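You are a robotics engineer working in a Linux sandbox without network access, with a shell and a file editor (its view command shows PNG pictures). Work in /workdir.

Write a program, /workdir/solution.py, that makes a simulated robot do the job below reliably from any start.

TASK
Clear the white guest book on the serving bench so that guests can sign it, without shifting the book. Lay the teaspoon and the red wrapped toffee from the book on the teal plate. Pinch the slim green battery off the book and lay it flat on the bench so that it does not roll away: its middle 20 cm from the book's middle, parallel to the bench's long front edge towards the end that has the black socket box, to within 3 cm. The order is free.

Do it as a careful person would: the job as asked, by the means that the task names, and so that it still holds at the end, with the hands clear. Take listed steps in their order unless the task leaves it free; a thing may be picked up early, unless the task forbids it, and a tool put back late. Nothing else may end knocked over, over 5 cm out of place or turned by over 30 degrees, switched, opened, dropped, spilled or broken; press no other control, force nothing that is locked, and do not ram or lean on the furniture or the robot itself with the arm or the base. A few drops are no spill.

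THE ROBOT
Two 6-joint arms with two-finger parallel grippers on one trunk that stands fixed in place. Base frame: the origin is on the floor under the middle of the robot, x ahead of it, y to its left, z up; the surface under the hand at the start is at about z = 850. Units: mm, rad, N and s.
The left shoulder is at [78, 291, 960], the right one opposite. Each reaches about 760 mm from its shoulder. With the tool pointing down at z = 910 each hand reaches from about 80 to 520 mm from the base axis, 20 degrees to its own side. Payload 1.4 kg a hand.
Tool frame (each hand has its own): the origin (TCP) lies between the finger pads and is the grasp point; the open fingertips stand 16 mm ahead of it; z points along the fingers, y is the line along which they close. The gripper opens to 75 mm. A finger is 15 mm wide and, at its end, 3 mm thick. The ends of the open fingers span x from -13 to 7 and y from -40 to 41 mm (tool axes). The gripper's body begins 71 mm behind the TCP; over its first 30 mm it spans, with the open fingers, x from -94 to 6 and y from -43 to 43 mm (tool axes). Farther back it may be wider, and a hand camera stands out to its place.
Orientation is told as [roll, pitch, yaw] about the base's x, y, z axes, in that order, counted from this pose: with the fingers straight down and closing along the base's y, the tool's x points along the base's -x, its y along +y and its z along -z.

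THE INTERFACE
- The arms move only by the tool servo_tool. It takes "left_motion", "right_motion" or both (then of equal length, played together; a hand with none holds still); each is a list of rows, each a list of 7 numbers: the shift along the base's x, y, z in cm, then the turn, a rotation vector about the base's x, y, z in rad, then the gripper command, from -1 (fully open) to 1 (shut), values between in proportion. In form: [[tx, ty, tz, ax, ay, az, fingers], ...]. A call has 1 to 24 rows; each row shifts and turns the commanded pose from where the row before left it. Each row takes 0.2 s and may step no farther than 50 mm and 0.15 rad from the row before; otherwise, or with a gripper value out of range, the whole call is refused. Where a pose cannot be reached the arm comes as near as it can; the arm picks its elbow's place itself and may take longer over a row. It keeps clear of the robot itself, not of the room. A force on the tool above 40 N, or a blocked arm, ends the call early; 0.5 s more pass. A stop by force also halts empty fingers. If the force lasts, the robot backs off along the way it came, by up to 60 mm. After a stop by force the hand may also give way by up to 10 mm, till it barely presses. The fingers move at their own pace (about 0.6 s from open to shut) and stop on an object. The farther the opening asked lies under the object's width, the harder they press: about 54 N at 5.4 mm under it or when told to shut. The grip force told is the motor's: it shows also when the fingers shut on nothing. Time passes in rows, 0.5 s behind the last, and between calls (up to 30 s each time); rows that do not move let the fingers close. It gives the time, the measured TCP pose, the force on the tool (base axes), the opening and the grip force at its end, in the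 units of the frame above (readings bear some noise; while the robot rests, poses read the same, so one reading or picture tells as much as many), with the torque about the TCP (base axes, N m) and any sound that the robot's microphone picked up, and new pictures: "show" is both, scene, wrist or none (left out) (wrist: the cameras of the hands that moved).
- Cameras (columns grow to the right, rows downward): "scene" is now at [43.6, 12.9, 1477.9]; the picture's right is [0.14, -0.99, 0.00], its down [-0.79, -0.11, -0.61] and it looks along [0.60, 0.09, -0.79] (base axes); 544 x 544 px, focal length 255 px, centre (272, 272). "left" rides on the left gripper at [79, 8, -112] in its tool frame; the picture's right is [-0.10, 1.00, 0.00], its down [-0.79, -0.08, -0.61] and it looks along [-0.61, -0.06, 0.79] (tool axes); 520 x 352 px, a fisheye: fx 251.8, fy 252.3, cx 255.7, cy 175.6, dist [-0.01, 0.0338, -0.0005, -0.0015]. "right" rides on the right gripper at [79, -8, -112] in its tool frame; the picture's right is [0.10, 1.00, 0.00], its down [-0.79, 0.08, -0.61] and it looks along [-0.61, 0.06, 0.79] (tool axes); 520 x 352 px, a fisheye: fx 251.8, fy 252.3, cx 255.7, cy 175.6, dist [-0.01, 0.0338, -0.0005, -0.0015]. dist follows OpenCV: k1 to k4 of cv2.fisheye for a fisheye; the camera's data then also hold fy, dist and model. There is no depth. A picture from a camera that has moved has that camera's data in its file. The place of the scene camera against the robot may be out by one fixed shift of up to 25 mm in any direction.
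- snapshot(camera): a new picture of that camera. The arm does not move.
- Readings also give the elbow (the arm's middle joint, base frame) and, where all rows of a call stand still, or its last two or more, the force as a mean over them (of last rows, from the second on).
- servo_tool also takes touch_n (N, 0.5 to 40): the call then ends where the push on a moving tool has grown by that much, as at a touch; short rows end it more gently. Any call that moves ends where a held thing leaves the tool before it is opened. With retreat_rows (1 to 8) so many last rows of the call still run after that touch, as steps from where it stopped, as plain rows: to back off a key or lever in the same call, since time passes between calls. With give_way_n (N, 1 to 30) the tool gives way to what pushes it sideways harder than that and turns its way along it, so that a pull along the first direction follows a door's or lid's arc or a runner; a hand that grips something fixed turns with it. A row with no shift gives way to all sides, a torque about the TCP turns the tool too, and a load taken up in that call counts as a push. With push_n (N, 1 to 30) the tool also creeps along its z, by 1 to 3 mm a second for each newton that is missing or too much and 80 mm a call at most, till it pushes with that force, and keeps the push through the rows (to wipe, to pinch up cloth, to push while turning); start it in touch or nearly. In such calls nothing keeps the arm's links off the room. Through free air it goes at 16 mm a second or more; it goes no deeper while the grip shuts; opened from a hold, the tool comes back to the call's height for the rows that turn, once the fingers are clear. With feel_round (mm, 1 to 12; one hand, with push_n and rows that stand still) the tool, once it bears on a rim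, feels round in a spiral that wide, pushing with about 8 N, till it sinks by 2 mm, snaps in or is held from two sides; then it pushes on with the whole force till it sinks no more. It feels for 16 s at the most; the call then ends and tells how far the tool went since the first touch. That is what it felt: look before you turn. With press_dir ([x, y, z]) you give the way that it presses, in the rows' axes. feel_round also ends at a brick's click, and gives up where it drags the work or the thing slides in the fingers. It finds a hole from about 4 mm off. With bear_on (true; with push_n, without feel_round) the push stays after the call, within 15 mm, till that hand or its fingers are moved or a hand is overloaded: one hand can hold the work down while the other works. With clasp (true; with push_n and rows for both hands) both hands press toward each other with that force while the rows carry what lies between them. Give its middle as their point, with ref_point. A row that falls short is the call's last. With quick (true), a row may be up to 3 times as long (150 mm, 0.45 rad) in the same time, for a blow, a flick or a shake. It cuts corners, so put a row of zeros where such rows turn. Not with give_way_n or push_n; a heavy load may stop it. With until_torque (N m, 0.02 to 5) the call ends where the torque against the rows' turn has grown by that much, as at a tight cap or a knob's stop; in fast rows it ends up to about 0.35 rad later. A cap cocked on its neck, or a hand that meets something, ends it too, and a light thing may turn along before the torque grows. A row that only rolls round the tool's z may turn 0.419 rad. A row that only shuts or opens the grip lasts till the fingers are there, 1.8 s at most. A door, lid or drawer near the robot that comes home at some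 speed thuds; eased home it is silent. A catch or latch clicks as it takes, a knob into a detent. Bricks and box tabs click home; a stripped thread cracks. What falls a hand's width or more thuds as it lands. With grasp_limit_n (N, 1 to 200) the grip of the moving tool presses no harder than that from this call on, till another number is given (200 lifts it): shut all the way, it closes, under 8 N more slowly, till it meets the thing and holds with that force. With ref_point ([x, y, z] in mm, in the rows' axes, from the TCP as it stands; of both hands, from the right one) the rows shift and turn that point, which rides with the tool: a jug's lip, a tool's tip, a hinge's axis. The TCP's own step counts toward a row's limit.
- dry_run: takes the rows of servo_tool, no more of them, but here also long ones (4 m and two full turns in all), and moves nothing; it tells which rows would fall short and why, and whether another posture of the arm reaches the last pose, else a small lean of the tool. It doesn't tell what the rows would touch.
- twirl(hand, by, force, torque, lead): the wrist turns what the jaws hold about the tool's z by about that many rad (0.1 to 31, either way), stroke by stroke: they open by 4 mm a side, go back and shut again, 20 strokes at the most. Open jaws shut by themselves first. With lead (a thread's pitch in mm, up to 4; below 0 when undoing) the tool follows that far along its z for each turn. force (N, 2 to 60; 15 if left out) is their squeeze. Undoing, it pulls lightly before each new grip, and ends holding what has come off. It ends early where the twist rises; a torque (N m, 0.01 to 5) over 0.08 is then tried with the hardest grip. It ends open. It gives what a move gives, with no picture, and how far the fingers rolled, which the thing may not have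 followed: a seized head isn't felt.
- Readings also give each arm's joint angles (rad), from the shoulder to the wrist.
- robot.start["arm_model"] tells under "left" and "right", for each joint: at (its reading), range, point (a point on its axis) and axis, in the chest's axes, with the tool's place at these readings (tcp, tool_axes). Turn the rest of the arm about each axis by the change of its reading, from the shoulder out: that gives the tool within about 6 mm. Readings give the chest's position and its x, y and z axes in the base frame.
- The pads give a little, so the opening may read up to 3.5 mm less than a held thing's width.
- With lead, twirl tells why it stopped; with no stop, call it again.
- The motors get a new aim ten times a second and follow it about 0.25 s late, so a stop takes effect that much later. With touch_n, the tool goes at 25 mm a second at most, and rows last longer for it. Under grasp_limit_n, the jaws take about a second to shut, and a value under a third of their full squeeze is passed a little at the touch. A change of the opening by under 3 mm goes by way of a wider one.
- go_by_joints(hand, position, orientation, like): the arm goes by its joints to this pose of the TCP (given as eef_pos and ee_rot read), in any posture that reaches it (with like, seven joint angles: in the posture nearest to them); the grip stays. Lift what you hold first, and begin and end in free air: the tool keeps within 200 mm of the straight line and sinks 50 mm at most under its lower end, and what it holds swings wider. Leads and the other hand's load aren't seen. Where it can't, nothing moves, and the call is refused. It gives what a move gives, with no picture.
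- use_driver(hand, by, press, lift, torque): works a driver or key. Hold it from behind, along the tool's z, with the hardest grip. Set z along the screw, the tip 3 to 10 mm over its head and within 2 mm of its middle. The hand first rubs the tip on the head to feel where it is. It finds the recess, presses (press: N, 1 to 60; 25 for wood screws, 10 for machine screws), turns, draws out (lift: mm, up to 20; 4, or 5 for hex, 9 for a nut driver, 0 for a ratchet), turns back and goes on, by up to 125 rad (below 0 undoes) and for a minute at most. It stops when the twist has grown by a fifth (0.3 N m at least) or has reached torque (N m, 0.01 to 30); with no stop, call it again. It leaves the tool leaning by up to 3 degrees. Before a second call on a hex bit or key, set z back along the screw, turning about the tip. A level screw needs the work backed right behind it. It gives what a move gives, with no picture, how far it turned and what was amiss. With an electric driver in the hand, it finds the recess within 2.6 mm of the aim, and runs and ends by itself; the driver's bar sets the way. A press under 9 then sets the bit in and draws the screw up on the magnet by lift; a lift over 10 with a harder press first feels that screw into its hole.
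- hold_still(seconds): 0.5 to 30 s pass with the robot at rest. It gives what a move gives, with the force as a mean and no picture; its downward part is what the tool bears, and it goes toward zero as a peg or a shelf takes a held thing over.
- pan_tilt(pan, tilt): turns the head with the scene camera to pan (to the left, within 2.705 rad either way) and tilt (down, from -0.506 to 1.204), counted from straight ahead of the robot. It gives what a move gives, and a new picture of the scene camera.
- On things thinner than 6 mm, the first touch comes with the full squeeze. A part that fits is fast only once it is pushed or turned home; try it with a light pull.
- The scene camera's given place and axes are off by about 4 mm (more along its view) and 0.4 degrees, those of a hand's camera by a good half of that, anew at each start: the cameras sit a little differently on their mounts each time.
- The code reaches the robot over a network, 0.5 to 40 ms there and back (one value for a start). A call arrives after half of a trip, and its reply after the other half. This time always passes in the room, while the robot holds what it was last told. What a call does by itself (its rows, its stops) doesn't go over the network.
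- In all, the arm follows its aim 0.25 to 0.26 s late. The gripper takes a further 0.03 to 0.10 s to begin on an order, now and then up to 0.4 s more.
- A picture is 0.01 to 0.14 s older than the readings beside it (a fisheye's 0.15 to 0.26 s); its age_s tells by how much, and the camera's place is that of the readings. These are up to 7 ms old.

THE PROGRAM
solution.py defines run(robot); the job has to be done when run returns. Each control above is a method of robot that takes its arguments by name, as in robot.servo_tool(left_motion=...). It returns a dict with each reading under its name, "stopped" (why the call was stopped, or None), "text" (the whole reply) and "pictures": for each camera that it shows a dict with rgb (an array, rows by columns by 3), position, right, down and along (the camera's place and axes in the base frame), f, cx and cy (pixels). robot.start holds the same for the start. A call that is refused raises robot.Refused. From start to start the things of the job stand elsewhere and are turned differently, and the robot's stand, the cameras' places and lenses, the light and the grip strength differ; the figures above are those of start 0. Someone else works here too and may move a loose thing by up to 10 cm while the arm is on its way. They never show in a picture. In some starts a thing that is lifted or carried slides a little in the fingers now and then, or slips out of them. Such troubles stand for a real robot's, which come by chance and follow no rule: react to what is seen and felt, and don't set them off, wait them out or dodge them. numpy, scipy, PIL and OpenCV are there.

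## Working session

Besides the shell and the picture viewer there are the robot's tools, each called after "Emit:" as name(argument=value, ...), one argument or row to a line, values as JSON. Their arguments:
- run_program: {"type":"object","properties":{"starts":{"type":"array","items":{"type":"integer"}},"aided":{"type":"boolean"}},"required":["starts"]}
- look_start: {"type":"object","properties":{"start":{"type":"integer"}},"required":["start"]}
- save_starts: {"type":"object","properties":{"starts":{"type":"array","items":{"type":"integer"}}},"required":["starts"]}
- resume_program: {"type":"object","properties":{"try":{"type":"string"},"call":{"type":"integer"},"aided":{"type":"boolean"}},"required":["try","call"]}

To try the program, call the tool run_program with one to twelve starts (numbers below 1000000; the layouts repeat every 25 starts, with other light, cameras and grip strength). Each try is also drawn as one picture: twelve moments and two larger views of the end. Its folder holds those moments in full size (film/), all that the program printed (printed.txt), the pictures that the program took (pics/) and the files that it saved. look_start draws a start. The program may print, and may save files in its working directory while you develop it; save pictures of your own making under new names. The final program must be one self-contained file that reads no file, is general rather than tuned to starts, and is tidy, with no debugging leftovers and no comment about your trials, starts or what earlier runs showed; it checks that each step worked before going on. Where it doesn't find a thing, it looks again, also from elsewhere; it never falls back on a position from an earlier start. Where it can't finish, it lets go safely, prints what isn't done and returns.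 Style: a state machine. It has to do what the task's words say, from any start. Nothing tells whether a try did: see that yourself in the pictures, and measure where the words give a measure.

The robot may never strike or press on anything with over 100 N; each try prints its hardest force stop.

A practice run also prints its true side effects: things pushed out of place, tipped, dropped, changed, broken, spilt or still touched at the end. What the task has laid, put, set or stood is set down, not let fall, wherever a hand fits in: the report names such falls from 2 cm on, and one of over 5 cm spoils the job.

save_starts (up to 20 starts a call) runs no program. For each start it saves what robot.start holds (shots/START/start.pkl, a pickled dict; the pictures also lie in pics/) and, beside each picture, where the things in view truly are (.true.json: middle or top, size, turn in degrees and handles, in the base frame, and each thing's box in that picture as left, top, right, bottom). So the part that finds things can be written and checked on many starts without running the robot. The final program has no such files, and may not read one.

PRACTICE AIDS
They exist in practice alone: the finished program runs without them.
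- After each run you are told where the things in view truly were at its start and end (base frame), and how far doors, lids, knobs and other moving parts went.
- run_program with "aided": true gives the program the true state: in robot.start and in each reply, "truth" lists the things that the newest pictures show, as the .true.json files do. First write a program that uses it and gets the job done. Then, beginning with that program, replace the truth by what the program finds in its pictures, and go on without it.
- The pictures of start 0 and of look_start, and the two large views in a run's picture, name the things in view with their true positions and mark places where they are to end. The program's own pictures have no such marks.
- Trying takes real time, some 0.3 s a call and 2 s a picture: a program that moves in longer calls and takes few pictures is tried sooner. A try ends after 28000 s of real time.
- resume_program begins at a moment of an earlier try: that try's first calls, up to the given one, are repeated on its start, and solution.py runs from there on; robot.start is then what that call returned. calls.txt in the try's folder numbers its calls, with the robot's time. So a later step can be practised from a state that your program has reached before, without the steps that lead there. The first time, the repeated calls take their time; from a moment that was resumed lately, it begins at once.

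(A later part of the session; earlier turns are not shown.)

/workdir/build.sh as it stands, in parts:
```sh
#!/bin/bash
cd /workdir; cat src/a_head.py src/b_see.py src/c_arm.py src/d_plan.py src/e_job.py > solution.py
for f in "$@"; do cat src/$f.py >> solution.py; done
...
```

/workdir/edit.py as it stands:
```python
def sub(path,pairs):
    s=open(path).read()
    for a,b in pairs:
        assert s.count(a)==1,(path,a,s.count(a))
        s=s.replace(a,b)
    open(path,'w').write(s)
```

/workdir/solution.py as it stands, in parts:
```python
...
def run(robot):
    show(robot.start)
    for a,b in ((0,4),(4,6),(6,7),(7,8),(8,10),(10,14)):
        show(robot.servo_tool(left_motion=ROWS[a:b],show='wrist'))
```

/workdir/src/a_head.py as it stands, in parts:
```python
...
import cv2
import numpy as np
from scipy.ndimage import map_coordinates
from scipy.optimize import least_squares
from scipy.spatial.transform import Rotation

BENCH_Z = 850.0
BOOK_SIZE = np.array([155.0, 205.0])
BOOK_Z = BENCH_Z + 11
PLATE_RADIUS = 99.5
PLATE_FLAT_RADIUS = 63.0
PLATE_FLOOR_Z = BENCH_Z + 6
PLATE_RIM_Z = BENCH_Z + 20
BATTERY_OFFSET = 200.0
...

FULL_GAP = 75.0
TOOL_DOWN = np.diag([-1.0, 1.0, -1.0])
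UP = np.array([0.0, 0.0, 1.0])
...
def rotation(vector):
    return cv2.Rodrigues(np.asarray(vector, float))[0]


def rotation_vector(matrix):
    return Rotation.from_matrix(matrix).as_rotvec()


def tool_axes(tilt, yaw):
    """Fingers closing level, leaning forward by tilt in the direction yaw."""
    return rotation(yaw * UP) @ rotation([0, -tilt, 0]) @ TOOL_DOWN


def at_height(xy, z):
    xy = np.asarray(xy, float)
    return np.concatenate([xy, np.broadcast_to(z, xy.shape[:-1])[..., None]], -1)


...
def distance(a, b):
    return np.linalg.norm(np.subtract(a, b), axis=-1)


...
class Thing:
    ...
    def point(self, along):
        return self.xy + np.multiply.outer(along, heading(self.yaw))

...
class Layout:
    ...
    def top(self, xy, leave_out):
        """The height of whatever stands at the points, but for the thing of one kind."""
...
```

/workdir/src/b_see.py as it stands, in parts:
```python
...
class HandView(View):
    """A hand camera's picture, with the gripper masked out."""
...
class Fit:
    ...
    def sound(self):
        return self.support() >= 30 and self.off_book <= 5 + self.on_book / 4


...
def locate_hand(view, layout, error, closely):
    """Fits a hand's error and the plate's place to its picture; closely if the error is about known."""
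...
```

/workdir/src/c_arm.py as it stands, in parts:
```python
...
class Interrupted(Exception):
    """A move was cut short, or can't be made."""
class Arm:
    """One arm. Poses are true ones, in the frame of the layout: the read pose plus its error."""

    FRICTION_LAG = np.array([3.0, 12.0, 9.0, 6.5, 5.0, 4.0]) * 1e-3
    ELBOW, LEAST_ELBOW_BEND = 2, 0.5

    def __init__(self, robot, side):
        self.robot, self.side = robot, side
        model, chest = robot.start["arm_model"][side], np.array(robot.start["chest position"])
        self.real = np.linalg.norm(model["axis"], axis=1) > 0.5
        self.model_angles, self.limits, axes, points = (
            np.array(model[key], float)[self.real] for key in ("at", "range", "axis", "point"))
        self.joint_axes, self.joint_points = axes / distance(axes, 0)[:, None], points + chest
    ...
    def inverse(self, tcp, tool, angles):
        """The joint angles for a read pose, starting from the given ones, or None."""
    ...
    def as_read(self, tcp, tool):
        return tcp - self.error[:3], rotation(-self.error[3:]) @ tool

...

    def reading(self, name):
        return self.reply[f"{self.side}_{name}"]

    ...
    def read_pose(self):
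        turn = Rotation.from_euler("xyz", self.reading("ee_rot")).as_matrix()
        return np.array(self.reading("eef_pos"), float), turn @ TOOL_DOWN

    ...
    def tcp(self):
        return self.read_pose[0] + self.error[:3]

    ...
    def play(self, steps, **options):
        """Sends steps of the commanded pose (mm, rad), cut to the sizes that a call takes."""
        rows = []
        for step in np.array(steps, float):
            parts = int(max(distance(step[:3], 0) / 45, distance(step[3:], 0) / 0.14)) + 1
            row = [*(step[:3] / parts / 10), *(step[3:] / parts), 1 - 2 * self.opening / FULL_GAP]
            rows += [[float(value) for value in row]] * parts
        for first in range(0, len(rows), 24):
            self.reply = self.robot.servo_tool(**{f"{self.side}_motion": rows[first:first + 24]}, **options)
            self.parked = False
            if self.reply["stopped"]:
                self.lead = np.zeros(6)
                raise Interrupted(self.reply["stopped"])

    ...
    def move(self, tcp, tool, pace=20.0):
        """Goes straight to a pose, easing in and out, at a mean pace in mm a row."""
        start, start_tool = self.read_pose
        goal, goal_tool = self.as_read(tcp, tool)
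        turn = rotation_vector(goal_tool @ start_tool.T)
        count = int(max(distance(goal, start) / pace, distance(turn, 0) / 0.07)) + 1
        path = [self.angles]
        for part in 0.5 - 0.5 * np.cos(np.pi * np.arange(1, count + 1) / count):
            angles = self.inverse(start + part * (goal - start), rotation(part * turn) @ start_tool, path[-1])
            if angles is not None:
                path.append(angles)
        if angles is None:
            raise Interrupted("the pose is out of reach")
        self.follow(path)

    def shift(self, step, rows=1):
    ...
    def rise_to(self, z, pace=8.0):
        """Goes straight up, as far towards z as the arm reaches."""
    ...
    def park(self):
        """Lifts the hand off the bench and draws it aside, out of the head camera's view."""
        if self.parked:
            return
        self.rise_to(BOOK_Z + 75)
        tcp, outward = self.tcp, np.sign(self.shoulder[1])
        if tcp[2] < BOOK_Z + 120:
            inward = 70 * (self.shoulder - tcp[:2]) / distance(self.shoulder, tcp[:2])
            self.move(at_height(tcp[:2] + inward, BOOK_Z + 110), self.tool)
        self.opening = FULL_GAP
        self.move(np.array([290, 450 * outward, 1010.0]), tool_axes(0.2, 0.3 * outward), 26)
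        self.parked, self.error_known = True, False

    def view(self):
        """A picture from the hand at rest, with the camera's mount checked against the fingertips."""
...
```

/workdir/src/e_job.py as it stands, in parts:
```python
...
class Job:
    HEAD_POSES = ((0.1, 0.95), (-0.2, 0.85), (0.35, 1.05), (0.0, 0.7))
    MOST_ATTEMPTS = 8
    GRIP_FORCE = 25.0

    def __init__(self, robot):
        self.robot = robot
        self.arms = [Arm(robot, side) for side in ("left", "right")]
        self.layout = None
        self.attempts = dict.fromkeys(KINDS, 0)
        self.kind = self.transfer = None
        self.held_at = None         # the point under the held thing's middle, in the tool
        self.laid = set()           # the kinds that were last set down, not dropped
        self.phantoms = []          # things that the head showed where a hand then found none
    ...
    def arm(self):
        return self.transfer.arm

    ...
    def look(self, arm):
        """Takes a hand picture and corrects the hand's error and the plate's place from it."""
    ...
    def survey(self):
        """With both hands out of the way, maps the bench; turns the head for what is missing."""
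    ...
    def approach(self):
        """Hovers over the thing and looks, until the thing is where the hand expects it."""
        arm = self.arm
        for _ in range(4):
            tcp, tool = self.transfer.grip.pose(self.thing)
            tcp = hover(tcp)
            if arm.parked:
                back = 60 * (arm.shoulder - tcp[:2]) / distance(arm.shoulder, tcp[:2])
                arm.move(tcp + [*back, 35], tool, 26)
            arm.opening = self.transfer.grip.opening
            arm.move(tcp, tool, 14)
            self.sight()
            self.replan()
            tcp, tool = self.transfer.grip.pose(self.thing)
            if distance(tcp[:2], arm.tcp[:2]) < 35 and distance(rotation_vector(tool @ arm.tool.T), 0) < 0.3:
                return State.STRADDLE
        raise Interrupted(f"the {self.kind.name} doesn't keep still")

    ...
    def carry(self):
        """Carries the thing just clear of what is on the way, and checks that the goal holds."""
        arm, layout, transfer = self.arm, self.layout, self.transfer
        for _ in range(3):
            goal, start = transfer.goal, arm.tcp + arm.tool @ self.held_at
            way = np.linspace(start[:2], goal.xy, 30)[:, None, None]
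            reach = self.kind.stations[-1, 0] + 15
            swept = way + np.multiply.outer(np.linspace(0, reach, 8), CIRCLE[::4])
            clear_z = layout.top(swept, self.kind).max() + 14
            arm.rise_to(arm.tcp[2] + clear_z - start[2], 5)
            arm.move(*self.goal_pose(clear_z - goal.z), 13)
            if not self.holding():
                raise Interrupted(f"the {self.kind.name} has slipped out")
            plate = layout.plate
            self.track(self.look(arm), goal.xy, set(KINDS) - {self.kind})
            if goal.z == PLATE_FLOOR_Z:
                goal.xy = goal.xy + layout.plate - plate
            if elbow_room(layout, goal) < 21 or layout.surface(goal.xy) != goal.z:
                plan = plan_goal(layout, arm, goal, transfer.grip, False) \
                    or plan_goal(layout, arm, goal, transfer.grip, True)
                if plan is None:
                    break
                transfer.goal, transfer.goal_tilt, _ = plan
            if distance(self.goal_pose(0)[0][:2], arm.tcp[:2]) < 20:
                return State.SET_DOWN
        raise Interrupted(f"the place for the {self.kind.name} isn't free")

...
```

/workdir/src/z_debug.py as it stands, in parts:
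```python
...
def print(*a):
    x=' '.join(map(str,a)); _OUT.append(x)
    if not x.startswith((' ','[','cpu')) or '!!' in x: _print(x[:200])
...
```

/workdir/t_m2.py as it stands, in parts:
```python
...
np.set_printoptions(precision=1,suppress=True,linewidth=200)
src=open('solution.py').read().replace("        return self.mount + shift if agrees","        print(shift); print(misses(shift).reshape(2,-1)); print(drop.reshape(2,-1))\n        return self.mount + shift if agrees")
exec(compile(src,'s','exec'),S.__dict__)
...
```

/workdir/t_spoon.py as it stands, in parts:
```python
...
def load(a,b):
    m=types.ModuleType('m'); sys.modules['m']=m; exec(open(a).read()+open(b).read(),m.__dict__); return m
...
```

```bash
cd /workdir && python3 - <<'E'
import pickle,numpy as np
d=pickle.load(open('runs/030_start59/log.pkl','rb'))
rows=d['log'][56][1]['left_motion']
open('solution.py','w').write(f'''
import numpy as np
ROWS={rows}
def show(r):
    T={{t['name']:t for t in r['truth']}}
    print(round(r['t'],2),r['left_eef_pos'],r['left_joint angles'][1:5:2],r['left_wrist_force'],'spoon-tcp',np.subtract(T['teaspoon']['centre'],r['left_eef_pos']).round(),T['teaspoon']['tilt'])
def run(robot):
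    show(robot.start)
    show(robot.servo_tool(left_motion=ROWS[:4]))
    for i in range(8): show(robot.snapshot(camera='left'))
    for i in range(3): show(robot.hold_still(seconds=0.5))
''')
E
```

```text
(no output)
```

Emit:
resume_program(
  try="030_start59",
  call=56,
  aided=true,
)

```text
start 59: the program crashed; ended at 88 s after 2 calls; force stops 0; side effects: teaspoon is still touched; picture: runs/033_start59/film.png
truly, at the start (base frame, mm): teaspoon middle [556.0, 15.0, 868.0], turned 0.0 degrees; side plate middle [520.0, 189.0, 860.0], turned -17.0 degrees; wrapped toffee middle [556.0, -40.0, 867.0], turned 0.0 degrees; aa battery middle [556.0, -115.0, 868.0], turned 0.0 degrees; serving bench left end top [560.0, -50.0, 850.0], turned 0.0 degrees; guest book middle [556.0, -55.0, 855.0], turned 0.0 degrees; kitchen scale middle [810.0, 295.0, 859.0], turned -90.0 degrees
truly, at the end (base frame, mm): teaspoon middle [539.0, 56.0, 868.0], turned 0.0 degrees; side plate middle [520.0, 189.0, 860.0], turned -17.0 degrees; wrapped toffee middle [556.0, -40.0, 867.0], turned 0.0 degrees; aa battery middle [560.0, -256.0, 857.0], turned 0.0 degrees; serving bench left end top [560.0, -50.0, 850.0], turned 0.0 degrees; guest book middle [556.0, -55.0, 855.0], turned 0.0 degrees; kitchen scale tare button middle [724.0, 240.0, 869.0], slid to -0.0 (shut 0.0, open 2.0); white lantern door middle [852.0, 120.0, 942.0], turned to 0.0 degrees (shut 0.0, open 120.0); kitchen scale middle [810.0, 295.0, 859.0], turned -90.0 degrees; battery candle middle [900.0, 120.0, 897.0], turned 0.0 degrees; white lantern middle [900.0, 120.0, 977.0], turned -90.0 degrees; washing-up bowl middle [925.0, -45.0, 880.0], turned 0.0 degrees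; white lantern carry ring middle [900.0, 120.0, 1112.0], turned to 0.0 degrees (shut 0.0, open 95.0); left serving bench door middle [441.0, 143.0, 450.0], turned to 0.0 degrees (shut 0.0, open 108.0)
truly, parts that move: kitchen scale tare button slides from 0 (shut) to 2 (open) mm: -0 at the start, -0 to -0 on the way, -0 at the end; white lantern door turns from 0 (shut) to 120 (open) degrees: 0 at the start, 0 to 0 on the way, 0 at the end; white lantern carry ring turns from 0 (shut) to 95 (open) degrees: 0 at the start, 0 to 0 on the way, 0 at the end; left serving bench door turns from 0 (shut) to 108 (open) degrees: 0 at the start, 0 to 0 on the way, 0 at the end
86.1 [564.3, 21.1, 891.7] [1.096, 0.559] [2.0, -0.5, 0.2] spoon-tcp [-9. -5. -6.] 1
87.5 [559.8, 54.8, 892.0] [0.901, 0.932] [4.0, -3.5, -0.7] spoon-tcp [-21.   1. -24.] 3
Traceback (most recent call last):
  File "solution.py", line 10, in run
    for i in range(8): show(robot.snapshot(camera='left'))
                       ~~~~^^^^^^^^^^^^^^^^^^^^^^^^^^^^^^^
  File "solution.py", line 6, in show
    print(round(r['t'],2),r['left_eef_pos'],r['left_joint angles'][1:5:2],r['left_wrist_force'],'spoon-tcp',np.subtract(T['teaspoon']['centre'],r['left_eef_pos']).round(),T['teaspoon']['tilt'])
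                ~^^^^^
KeyError: 't'
```

```bash
cd /workdir && python3 - <<'E'
s=open('solution.py').read()
s=s.replace("    for i in range(8): show(robot.snapshot(camera='left'))\n","    for i in range(4): show(robot.servo_tool(left_motion=[[0,0,0,0,0,0,1]]))\n")
open('solution.py','w').write(s)
E
```

```text
(no output)
```

Emit:
resume_program(
  try="030_start59",
  call=56,
  aided=true,
)

```text
start 59: the program ran to its end; ended at 93 s after 8 calls; force stops 0; side effects: teaspoon is still touched; picture: runs/034_start59/film.png
truly, at the start (base frame, mm): teaspoon middle [556.0, 15.0, 868.0], turned 0.0 degrees; side plate middle [520.0, 189.0, 860.0], turned -17.0 degrees; wrapped toffee middle [556.0, -40.0, 867.0], turned 0.0 degrees; aa battery middle [556.0, -115.0, 868.0], turned 0.0 degrees; serving bench left end top [560.0, -50.0, 850.0], turned 0.0 degrees; guest book middle [556.0, -55.0, 855.0], turned 0.0 degrees; kitchen scale middle [810.0, 295.0, 859.0], turned -90.0 degrees
truly, at the end (base frame, mm): teaspoon middle [550.0, 49.0, 885.0], turned 0.0 degrees; side plate middle [520.0, 189.0, 860.0], turned -17.0 degrees; wrapped toffee middle [556.0, -40.0, 867.0], turned 0.0 degrees; aa battery middle [560.0, -256.0, 857.0], turned 0.0 degrees; serving bench left end top [560.0, -50.0, 850.0], turned 0.0 degrees; guest book middle [556.0, -55.0, 855.0], turned 0.0 degrees; kitchen scale tare button middle [724.0, 240.0, 869.0], slid to -0.0 (shut 0.0, open 2.0); white lantern door middle [852.0, 120.0, 942.0], turned to 0.0 degrees (shut 0.0, open 120.0); battery candle middle [900.0, 120.0, 897.0], turned 0.0 degrees; kitchen scale middle [810.0, 295.0, 859.0], turned -90.0 degrees; white lantern middle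 [900.0, 120.0, 977.0], turned -90.0 degrees; washing-up bowl middle [925.0, -45.0, 880.0], turned 0.0 degrees; white lantern carry ring middle [900.0, 120.0, 1112.0], turned to 0.0 degrees (shut 0.0, open 95.0)
truly, parts that move: kitchen scale tare button slides from 0 (shut) to 2 (open) mm: -0 at the start, -0 to -0 on the way, -0 at the end; white lantern door turns from 0 (shut) to 120 (open) degrees: 0 at the start, 0 to 0 on the way, 0 at the end; white lantern carry ring turns from 0 (shut) to 95 (open) degrees: 0 at the start, 0 to 0 on the way, 0 at the end; left serving bench door turns from 0 (shut) to 108 (open) degrees: 0 at the start, 0 to 0 on the way, 0 at the end
86.1 [564.3, 21.1, 891.7] [1.096, 0.559] [2.0, -0.5, 0.2] spoon-tcp [-9. -5. -6.] 1
87.4 [560.5, 54.1, 893.3] [0.902, 0.925] [6.3, -4.9, 0.3] spoon-tcp [-22.   1. -25.] 3
88.1 [556.4, 56.6, 887.1] [0.902, 0.941] [-4.4, 3.2, -3.0] spoon-tcp [-7. -8. -4.] 0
88.8 [556.7, 56.4, 887.6] [0.902, 0.939] [-6.2, 2.9, -4.6] spoon-tcp [-8. -7. -4.] 0
89.6 [556.8, 56.7, 888.0] [0.902, 0.939] [-4.7, 2.2, -3.3] spoon-tcp [-8. -8. -4.] 0
90.3 [556.8, 56.7, 888.1] [0.902, 0.939] [-5.2, 2.8, -3.1] spoon-tcp [-7. -8. -4.] 0
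91.3 [556.9, 56.7, 888.3] [0.902, 0.937] [-5.0, 3.0, -2.9] spoon-tcp [-7. -8. -4.] 0
92.3 [557.0, 56.7, 888.4] [0.902, 0.937] [-5.0, 2.6, -2.4] spoon-tcp [-7. -8. -4.] 0
93.3 [557.1, 56.7, 888.5] [0.902, 0.937] [-4.6, 2.3, -2.6] spoon-tcp [-7. -8. -4.] 0
```

```bash
cd /workdir && cp -r src src_v30 && python3 - <<'E'
from edit import sub
sub('src/c_arm.py',[('''        """Goes straight to a pose, easing in and out, at a mean pace in mm a row."""
        start, start_tool = self.read_pose
        goal, goal_tool = self.as_read(tcp, tool)
        turn = rotation_vector(goal_tool @ start_tool.T)
        count = int(max(distance(goal, start) / pace, distance(turn, 0) / 0.07)) + 1
        path = [self.angles]
        for part in 0.5 - 0.5 * np.cos(np.pi * np.arange(1, count + 1) / count):
            angles = self.inverse(start + part * (goal - start), rotation(part * turn) @ start_tool, path[-1])
            if angles is not None:
                path.append(angles)
        if angles is None:
            raise Interrupted("the pose is out of reach")
        self.follow(path)
''','''        """Goes straight to a pose at a mean pace in mm a row, or slower where the joints have far to go.

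        The soft arm sways when a joint starts or stops briskly, so the joints ease in and out.
        """
        start, start_tool = self.read_pose
        goal, goal_tool = self.as_read(tcp, tool)
        turn = rotation_vector(goal_tool @ start_tool.T)
        line = [self.angles]
        for part in np.linspace(0, 1, MOST_ROWS + 1)[1:]:
            angles = self.inverse(start + part * (goal - start), rotation(part * turn) @ start_tool, line[-1])
            if angles is not None:
                line.append(angles)
        if angles is None:
            raise Interrupted("the pose is out of reach")
        travel = np.r_[0, np.cumsum(distance(np.diff(line, axis=0) * self.HEAVINESS, 0) + 1e-9)]
        count = max(distance(goal, start) / pace, distance(turn, 0) / 0.07, 21 * np.sqrt(travel[-1]))
        eased = travel[-1] * np.sin(np.linspace(0, np.pi / 2, min(int(count) + 1, MOST_ROWS) + 1)) ** 2
        self.follow(np.array([np.interp(eased, travel, joint) for joint in np.transpose(line)]).T)
'''),
('''    ELBOW, LEAST_ELBOW_BEND''','''    HEAVINESS = np.array([1, 1, 1, 0.3, 0.3, 0.3])
    ELBOW, LEAST_ELBOW_BEND'''),
('''        for first in range(0, len(rows), 24):
            self.reply = self.robot.servo_tool(**{f"{self.side}_motion": rows[first:first + 24]}, **options)
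''','''        for first in range(0, len(rows), MOST_ROWS):
            self.reply = self.robot.servo_tool(**{f"{self.side}_motion": rows[first:first + MOST_ROWS]}, **options)
''')])
sub('src/a_head.py',[("FULL_GAP = 75.0\n","MOST_ROWS = 24\nFULL_GAP = 75.0\n")])
E
cat > src/x_wobble.py <<'E'


def _old_move(self, tcp, tool, pace=20.0):
    start, start_tool = self.read_pose
    goal, goal_tool = self.as_read(tcp, tool)
    turn = rotation_vector(goal_tool @ start_tool.T)
    count = int(max(distance(goal, start) / pace, distance(turn, 0) / 0.07)) + 1
    path = [self.angles]
    for part in 0.5 - 0.5 * np.cos(np.pi * np.arange(1, count + 1) / count):
        path.append(self.inverse(start + part * (goal - start), rotation(part * turn) @ start_tool, path[-1]))
    self.follow(path)
def run(robot):
    job=Job(robot); job.survey(); arm=job.arms[0]; L=job.layout
    tool=tool_axes(np.radians(37),0); y0=L.book[1]+70; z=935.
    arm.opening=26; arm.move(np.array([490,y0,z+20]),tool); job.look(arm); job.look(arm)
    x=480.
    while arm.inverse(*arm.as_read(np.array([x+1,y0,z]),tool),arm.angles)[2]>0.52: x+=1
    A=np.array([x,y0,z]); B=A+[-30,173,0]; err=arm.error.copy()
    follow=Arm.follow; play=Arm.play
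    for name,mv,ks in (('old',_old_move,(2,3,4,5,6,7,8,9,11)),('new',Arm.move,(4,6,8,10,12,14,16,19))):
        out=[]
        for k in ks:
            arm.error=err.copy(); arm.move(A-[0,0,24],tool); arm.view(); (_old_move if name=='old' else Arm.move)(arm,A,tool,5); job.look(arm); z0=arm.tcp[2]; e0=arm.error.copy(); arm.error=err.copy()
            n=[]
            Arm.follow=lambda s,p:(n.append(len(p)-1),follow(s,p[:k+1])); Arm.play=lambda s,st,**o:play(s,st,show='wrist')
            mv(arm,B,tool,13)
            Arm.follow,Arm.play=follow,play
            v=HandView(arm.reply['pictures']['left'],*arm.read_pose,arm.gap,np.median(arm.fitted_mounts,axis=0) if arm.fitted_mounts else arm.mount,arm.mount_axes)
            f=locate_hand(v,L,e0,False); p=arm.read_pose[0]+f.state[:3]
            out.append(f"{k}/{n[0]} y{p[1]-y0:.0f} z{p[2]-z:+.0f}(from {z0-z:+.0f}){'' if f.sound() else '?'}")
            arm.view()
        print(name,'; '.join(out))
    arm.park()
E
./build.sh x_wobble
```

```text
1399 solution.py
```

Emit:
run_program(
  starts=[59],
  aided=true,
)

```text
start 59: the program ran to its end; ended at 232 s after 123 calls; force stops 0; side effects: teaspoon doesn't lie flat; picture: runs/035_start59/film.png
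truly, at the start (base frame, mm): teaspoon middle [556.0, 15.0, 868.0], turned 0.0 degrees; side plate middle [520.0, 189.0, 860.0], turned -17.0 degrees; wrapped toffee middle [556.0, -40.0, 867.0], turned 0.0 degrees; aa battery middle [556.0, -115.0, 868.0], turned 0.0 degrees; serving bench left end top [560.0, -50.0, 850.0], turned 0.0 degrees; guest book middle [556.0, -55.0, 855.0], turned 0.0 degrees; kitchen scale middle [810.0, 295.0, 859.0], turned -90.0 degrees
truly, at the end (base frame, mm): teaspoon middle [549.0, -13.0, 868.0], turned -2.0 degrees; side plate middle [520.0, 189.0, 860.0], turned -17.0 degrees; wrapped toffee middle [556.0, -40.0, 867.0], turned 0.0 degrees; aa battery middle [556.0, -115.0, 868.0], turned 0.0 degrees; serving bench left end top [560.0, -50.0, 850.0], turned 0.0 degrees
truly, parts that move: white lantern door turns from 0 (shut) to 120 (open) degrees: 0 at the start, 0 to 0 on the way, 0 at the end; kitchen scale tare button slides from 0 (shut) to 2 (open) mm: -0 at the start, -0 to -0 on the way, -0 at the end; white lantern carry ring turns from 0 (shut) to 95 (open) degrees: 0 at the start, 0 to 0 on the way, 0 at the end; left serving bench door turns from 0 (shut) to 108 (open) degrees: 0 at the start, 0 to 0 on the way, 0 at the end
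old 2/14 y11 z-16(from -8); 3/14 y29 z-27(from -13); 4/14 y42 z-38(from -8); 5/14 y58 z-38(from -17); 6/14 y77 z-36(from -5); 7/14 y99 z-44(from -6); 8/14 y112 z-21(from -4); 9/14 y129 z-16(from -7); 11/14 y157 z-14(from -5)
new 4/24 y6 z-11(from -12); 6/24 y15 z-22(from -13); 8/24 y26 z-12(from -7); 10/24 y38 z-7(from -5); 12/24 y60 z-13(from -5); 14/24 y80 z-0(from -12); 16/24 y107 z+0(from -7); 19/24 y145 z+1(from -10)
```

```bash
cd /workdir && python3 - <<'E'
from edit import sub
sub('src/c_arm.py',[('''    def reading(self, name):
''','''    def inward(self, point, by):
        """The place that much nearer to the shoulder than the point, seen from above."""
        return point[:2] + by * (self.shoulder - point[:2]) / distance(self.shoulder, point[:2])

    def reading(self, name):
'''),
('''        tcp, outward = self.tcp, np.sign(self.shoulder[1])
        if tcp[2] < BOOK_Z + 120:
            inward = 70 * (self.shoulder - tcp[:2]) / distance(self.shoulder, tcp[:2])
            self.move(at_height(tcp[:2] + inward, BOOK_Z + 110), self.tool)
        self.opening = FULL_GAP
''','''        if self.tcp[2] < BOOK_Z + 120:
            self.move(at_height(self.inward(self.tcp, 70), BOOK_Z + 110), self.tool)
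        self.opening, outward = FULL_GAP, np.sign(self.shoulder[1])
''')])
sub('src/e_job.py',[('''                back = 60 * (arm.shoulder - tcp[:2]) / distance(arm.shoulder, tcp[:2])
                arm.move(tcp + [*back, 35], tool, 26)
''','''                arm.move(at_height(arm.inward(tcp, 60), tcp[2] + 35), tool, 26)
'''),
('''            clear_z = layout.top(swept, self.kind).max() + 14
            arm.rise_to(arm.tcp[2] + clear_z - start[2], 5)
''','''            clear_z = layout.top(swept, self.kind).max() + self.CARRY_CLEARANCE
            height = arm.tcp[2] + clear_z - start[2]
            arm.rise_to(height, 5)
            if arm.tcp[2] < height - 4:     # a stretched arm falls short
                arm.move(at_height(arm.inward(arm.tcp, 15), height), arm.tool, 5)
'''),
('''    GRIP_FORCE = 25.0
''','''    GRIP_FORCE = 25.0
    CARRY_CLEARANCE = 20.0
''')])
E
cat > src/x_wobble.py <<'E'


def run(robot):
  job=Job(robot); job.survey(); L=job.layout
  follow=Arm.follow; play=Arm.play
  for arm,dy,step in ((job.arms[0],70,[-30,173,0]),(job.arms[1],-40,[0,-150,0])):
    tool=tool_axes(np.radians(37),0); y0=L.book[1]+dy; z=945.
    arm.opening=26; arm.move(np.array([470,y0,z+20]),tool); job.look(arm); job.look(arm)
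    x=440.
    while arm.inverse(*arm.as_read(np.array([x+1,y0,z]),tool),arm.angles)[2]>0.5: x+=1
    A=np.array([x,y0,z]); arm.move(A,tool); job.look(arm); B=A+step; err=arm.error.copy(); out=[]
    for k in (3,5,7,9,11,13,16):
            arm.error=err.copy(); arm.move(A-[0,0,28],tool); arm.view(); arm.rise_to(z,5); z1=arm.tcp[2]
            if arm.tcp[2]<z-4: arm.move(at_height(arm.inward(arm.tcp,15),z),arm.tool,5)
            z2=arm.tcp[2]; n=[]
            Arm.follow=lambda s,p:(n.append(len(p)-1),follow(s,p[:k+1])); Arm.play=lambda s,st,**o:play(s,st,show='wrist')
            arm.move(B,tool,13)
            Arm.follow,Arm.play=follow,play
            v=HandView(arm.reply['pictures'][arm.side],*arm.read_pose,arm.gap,np.median(arm.fitted_mounts,axis=0) if arm.fitted_mounts else arm.mount,arm.mount_axes)
            f=locate_hand(v,L,err,False); p=arm.read_pose[0]+f.state[:3]
            out.append(f"{k}/{n[0]} y{p[1]-y0:.0f} z{p[2]-z:+.0f}({z1-z:+.0f},{z2-z:+.0f}){'' if f.sound() else '?'}")
            arm.view()
    print(arm.side,'; '.join(out))
    arm.park()
E
./build.sh x_wobble
```

```text
1395 solution.py
```

Emit:
run_program(
  starts=[59,47,56],
  aided=true,
)

```text
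start 59: the program ran to its end; ended at 222 s after 98 calls; force stops 0; side effects: none; picture: runs/036_start59/film.png
truly, at the start (base frame, mm): teaspoon middle [556.0, 15.0, 868.0], turned 0.0 degrees; side plate middle [520.0, 189.0, 860.0], turned -17.0 degrees; wrapped toffee middle [556.0, -40.0, 867.0], turned 0.0 degrees; aa battery middle [556.0, -115.0, 868.0], turned 0.0 degrees; serving bench left end top [560.0, -50.0, 850.0], turned 0.0 degrees; guest book middle [556.0, -55.0, 855.0], turned 0.0 degrees; kitchen scale middle [810.0, 295.0, 859.0], turned -90.0 degrees
truly, at the end (base frame, mm): teaspoon middle [556.0, 15.0, 868.0], turned 0.0 degrees; side plate middle [520.0, 189.0, 860.0], turned -17.0 degrees; wrapped toffee middle [556.0, -40.0, 867.0], turned 0.0 degrees; aa battery middle [556.0, -115.0, 868.0], turned 0.0 degrees; serving bench left end top [560.0, -50.0, 850.0], turned 0.0 degrees
truly, parts that move: white lantern door turns from 0 (shut) to 120 (open) degrees: 0 at the start, 0 to 0 on the way, 0 at the end; kitchen scale tare button slides from 0 (shut) to 2 (open) mm: -0 at the start, -0 to -0 on the way, -0 at the end; white lantern carry ring turns from 0 (shut) to 95 (open) degrees: 0 at the start, 0 to 0 on the way, 0 at the end; top serving bench drawer slides from 0 (shut) to 638 (open) mm: 0 at the start, 0 to 0 on the way, 0 at the end
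left 3/22 y7 z-2(-17,-9); 5/21 y16 z+0(-13,-4); 7/21 y31 z-1(-14,-11); 9/21 y46 z+6(-10,+1); 11/24 y52 z-43(+3,+3); 13/22 y88 z-2(-27,+14); 16/24 y106 z-1(-31,-0)
right 3/18 y-4 z-6(-2,-2); 5/18 y-11 z-3(+1,+1); 7/18 y-27 z-2(+1,+1); 9/18 y-47 z-5(-0,-0); 11/18 y-73 z-4(+1,+1); 13/19 y-97 z+9(+1,+1); 16/17 y-147 z-2(+0,+0)

start 47: the program ran to its end; ended at 201 s after 90 calls; force stops 0; side effects: none; picture: runs/036_start47/film.png
truly, at the start (base frame, mm): teaspoon middle [556.0, -3.0, 868.0], turned 0.0 degrees; side plate middle [524.0, 201.0, 860.0], turned 130.0 degrees; wrapped toffee middle [556.0, -58.0, 867.0], turned 0.0 degrees; aa battery middle [556.0, -133.0, 868.0], turned 0.0 degrees; serving bench left end top [560.0, -50.0, 850.0], turned 0.0 degrees; guest book middle [556.0, -73.0, 855.0], turned 0.0 degrees
truly, at the end (base frame, mm): teaspoon middle [556.0, -3.0, 868.0], turned 0.0 degrees; side plate middle [524.0, 201.0, 860.0], turned 130.0 degrees; wrapped toffee middle [556.0, -58.0, 867.0], turned 0.0 degrees; aa battery middle [556.0, -133.0, 868.0], turned 0.0 degrees; serving bench left end top [560.0, -50.0, 850.0], turned 0.0 degrees
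truly, parts that move: white lantern door turns from 0 (shut) to 120 (open) degrees: 0 at the start, 0 to 0 on the way, 0 at the end; kitchen scale tare button slides from 0 (shut) to 2 (open) mm: -0 at the start, -0 to -0 on the way, -0 at the end; white lantern carry ring turns from 0 (shut) to 95 (open) degrees: 0 at the start, 0 to 0 on the way, 0 at the end; top serving bench drawer slides from 0 (shut) to 638 (open) mm: 0 at the start, 0 to 0 on the way, 0 at the end
left 3/24 y1 z-4(+0,+0); 5/24 y7 z-1(+2,+2); 7/24 y16 z-3(+2,+2); 9/24 y29 z-3(-0,-0); 11/24 y46 z-3(+2,+2); 13/24 y65 z-3(+1,+1); 16/24 y103 z-2(+0,+0)
right 3/19 y-2 z+1(+5,+5); 5/18 y-9 z+1(+5,+5); 7/17 y-27 z-2(+4,+4); 9/17 y-52 z-6(+0,+0); 11/18 y-64 z-2(+3,+3); 13/17 y-109 z-5(+1,+1); 16/18 y-136 z-2(+0,+0)

start 56: the program ran to its end; ended at 207 s after 91 calls; force stops 0; side effects: teaspoon doesn't lie flat; picture: runs/036_start56/film.png
truly, at the start (base frame, mm): teaspoon middle [579.0, 129.0, 868.0], turned 0.0 degrees; side plate middle [531.0, 302.0, 860.0], turned -74.0 degrees; wrapped toffee middle [579.0, 74.0, 867.0], turned 0.0 degrees; aa battery middle [579.0, -1.0, 868.0], turned 0.0 degrees; serving bench left end top [560.0, 50.0, 850.0], turned 0.0 degrees; tea bag middle [725.0, -390.0, 853.0]; tea bag middle [715.0, -465.0, 853.0]; top serving bench drawer middle [707.0, -250.0, 660.0], slid to 0.0 (shut 0.0, open 638.0); guest book middle [579.0, 59.0, 855.0], turned 0.0 degrees; mug middle [780.0, -540.0, 897.0], turned -110.0 degrees
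truly, at the end (base frame, mm): teaspoon middle [568.0, 101.0, 868.0], turned -1.0 degrees; side plate middle [531.0, 302.0, 860.0], turned -74.0 degrees; wrapped toffee middle [579.0, 74.0, 867.0], turned 0.0 degrees; aa battery middle [579.0, -1.0, 868.0], turned 0.0 degrees; serving bench left end top [560.0, 50.0, 850.0], turned 0.0 degrees; tea bag middle [715.0, -465.0, 853.0]
truly, parts that move: top serving bench drawer slides from 0 (shut) to 638 (open) mm: 0 at the start, 0 to 0 on the way, 0 at the end; kitchen scale tare button slides from 0 (shut) to 2 (open) mm: -0 at the start, -0 to -0 on the way, -0 at the end; white lantern door turns from 0 (shut) to 120 (open) degrees: 0 at the start, 0 to 0 on the way, 0 at the end; white lantern carry ring turns from 0 (shut) to 95 (open) degrees: 0 at the start, 0 to 0 on the way, 0 at the end
left 3/20 y3 z-3(+3,+3); 5/20 y10 z-3(+3,+3); 7/19 y29 z-5(+0,+0); 9/20 y41 z-4(+1,+1); 11/20 y63 z-4(+2,+2); 13/19 y110 z-4(-0,-0); 16/20 y137 z-6(+1,+1)
right 3/22 y-4 z-4(+2,+2); 5/21 y-9 z+2(+3,+3); 7/21 y-21 z-0(+2,+2); 9/21 y-33 z-2(+1,+1); 11/22 y-48 z-2(+1,+1); 13/21 y-80 z-2(+1,+1); 16/22 y-107 z-1(+0,+0)
```

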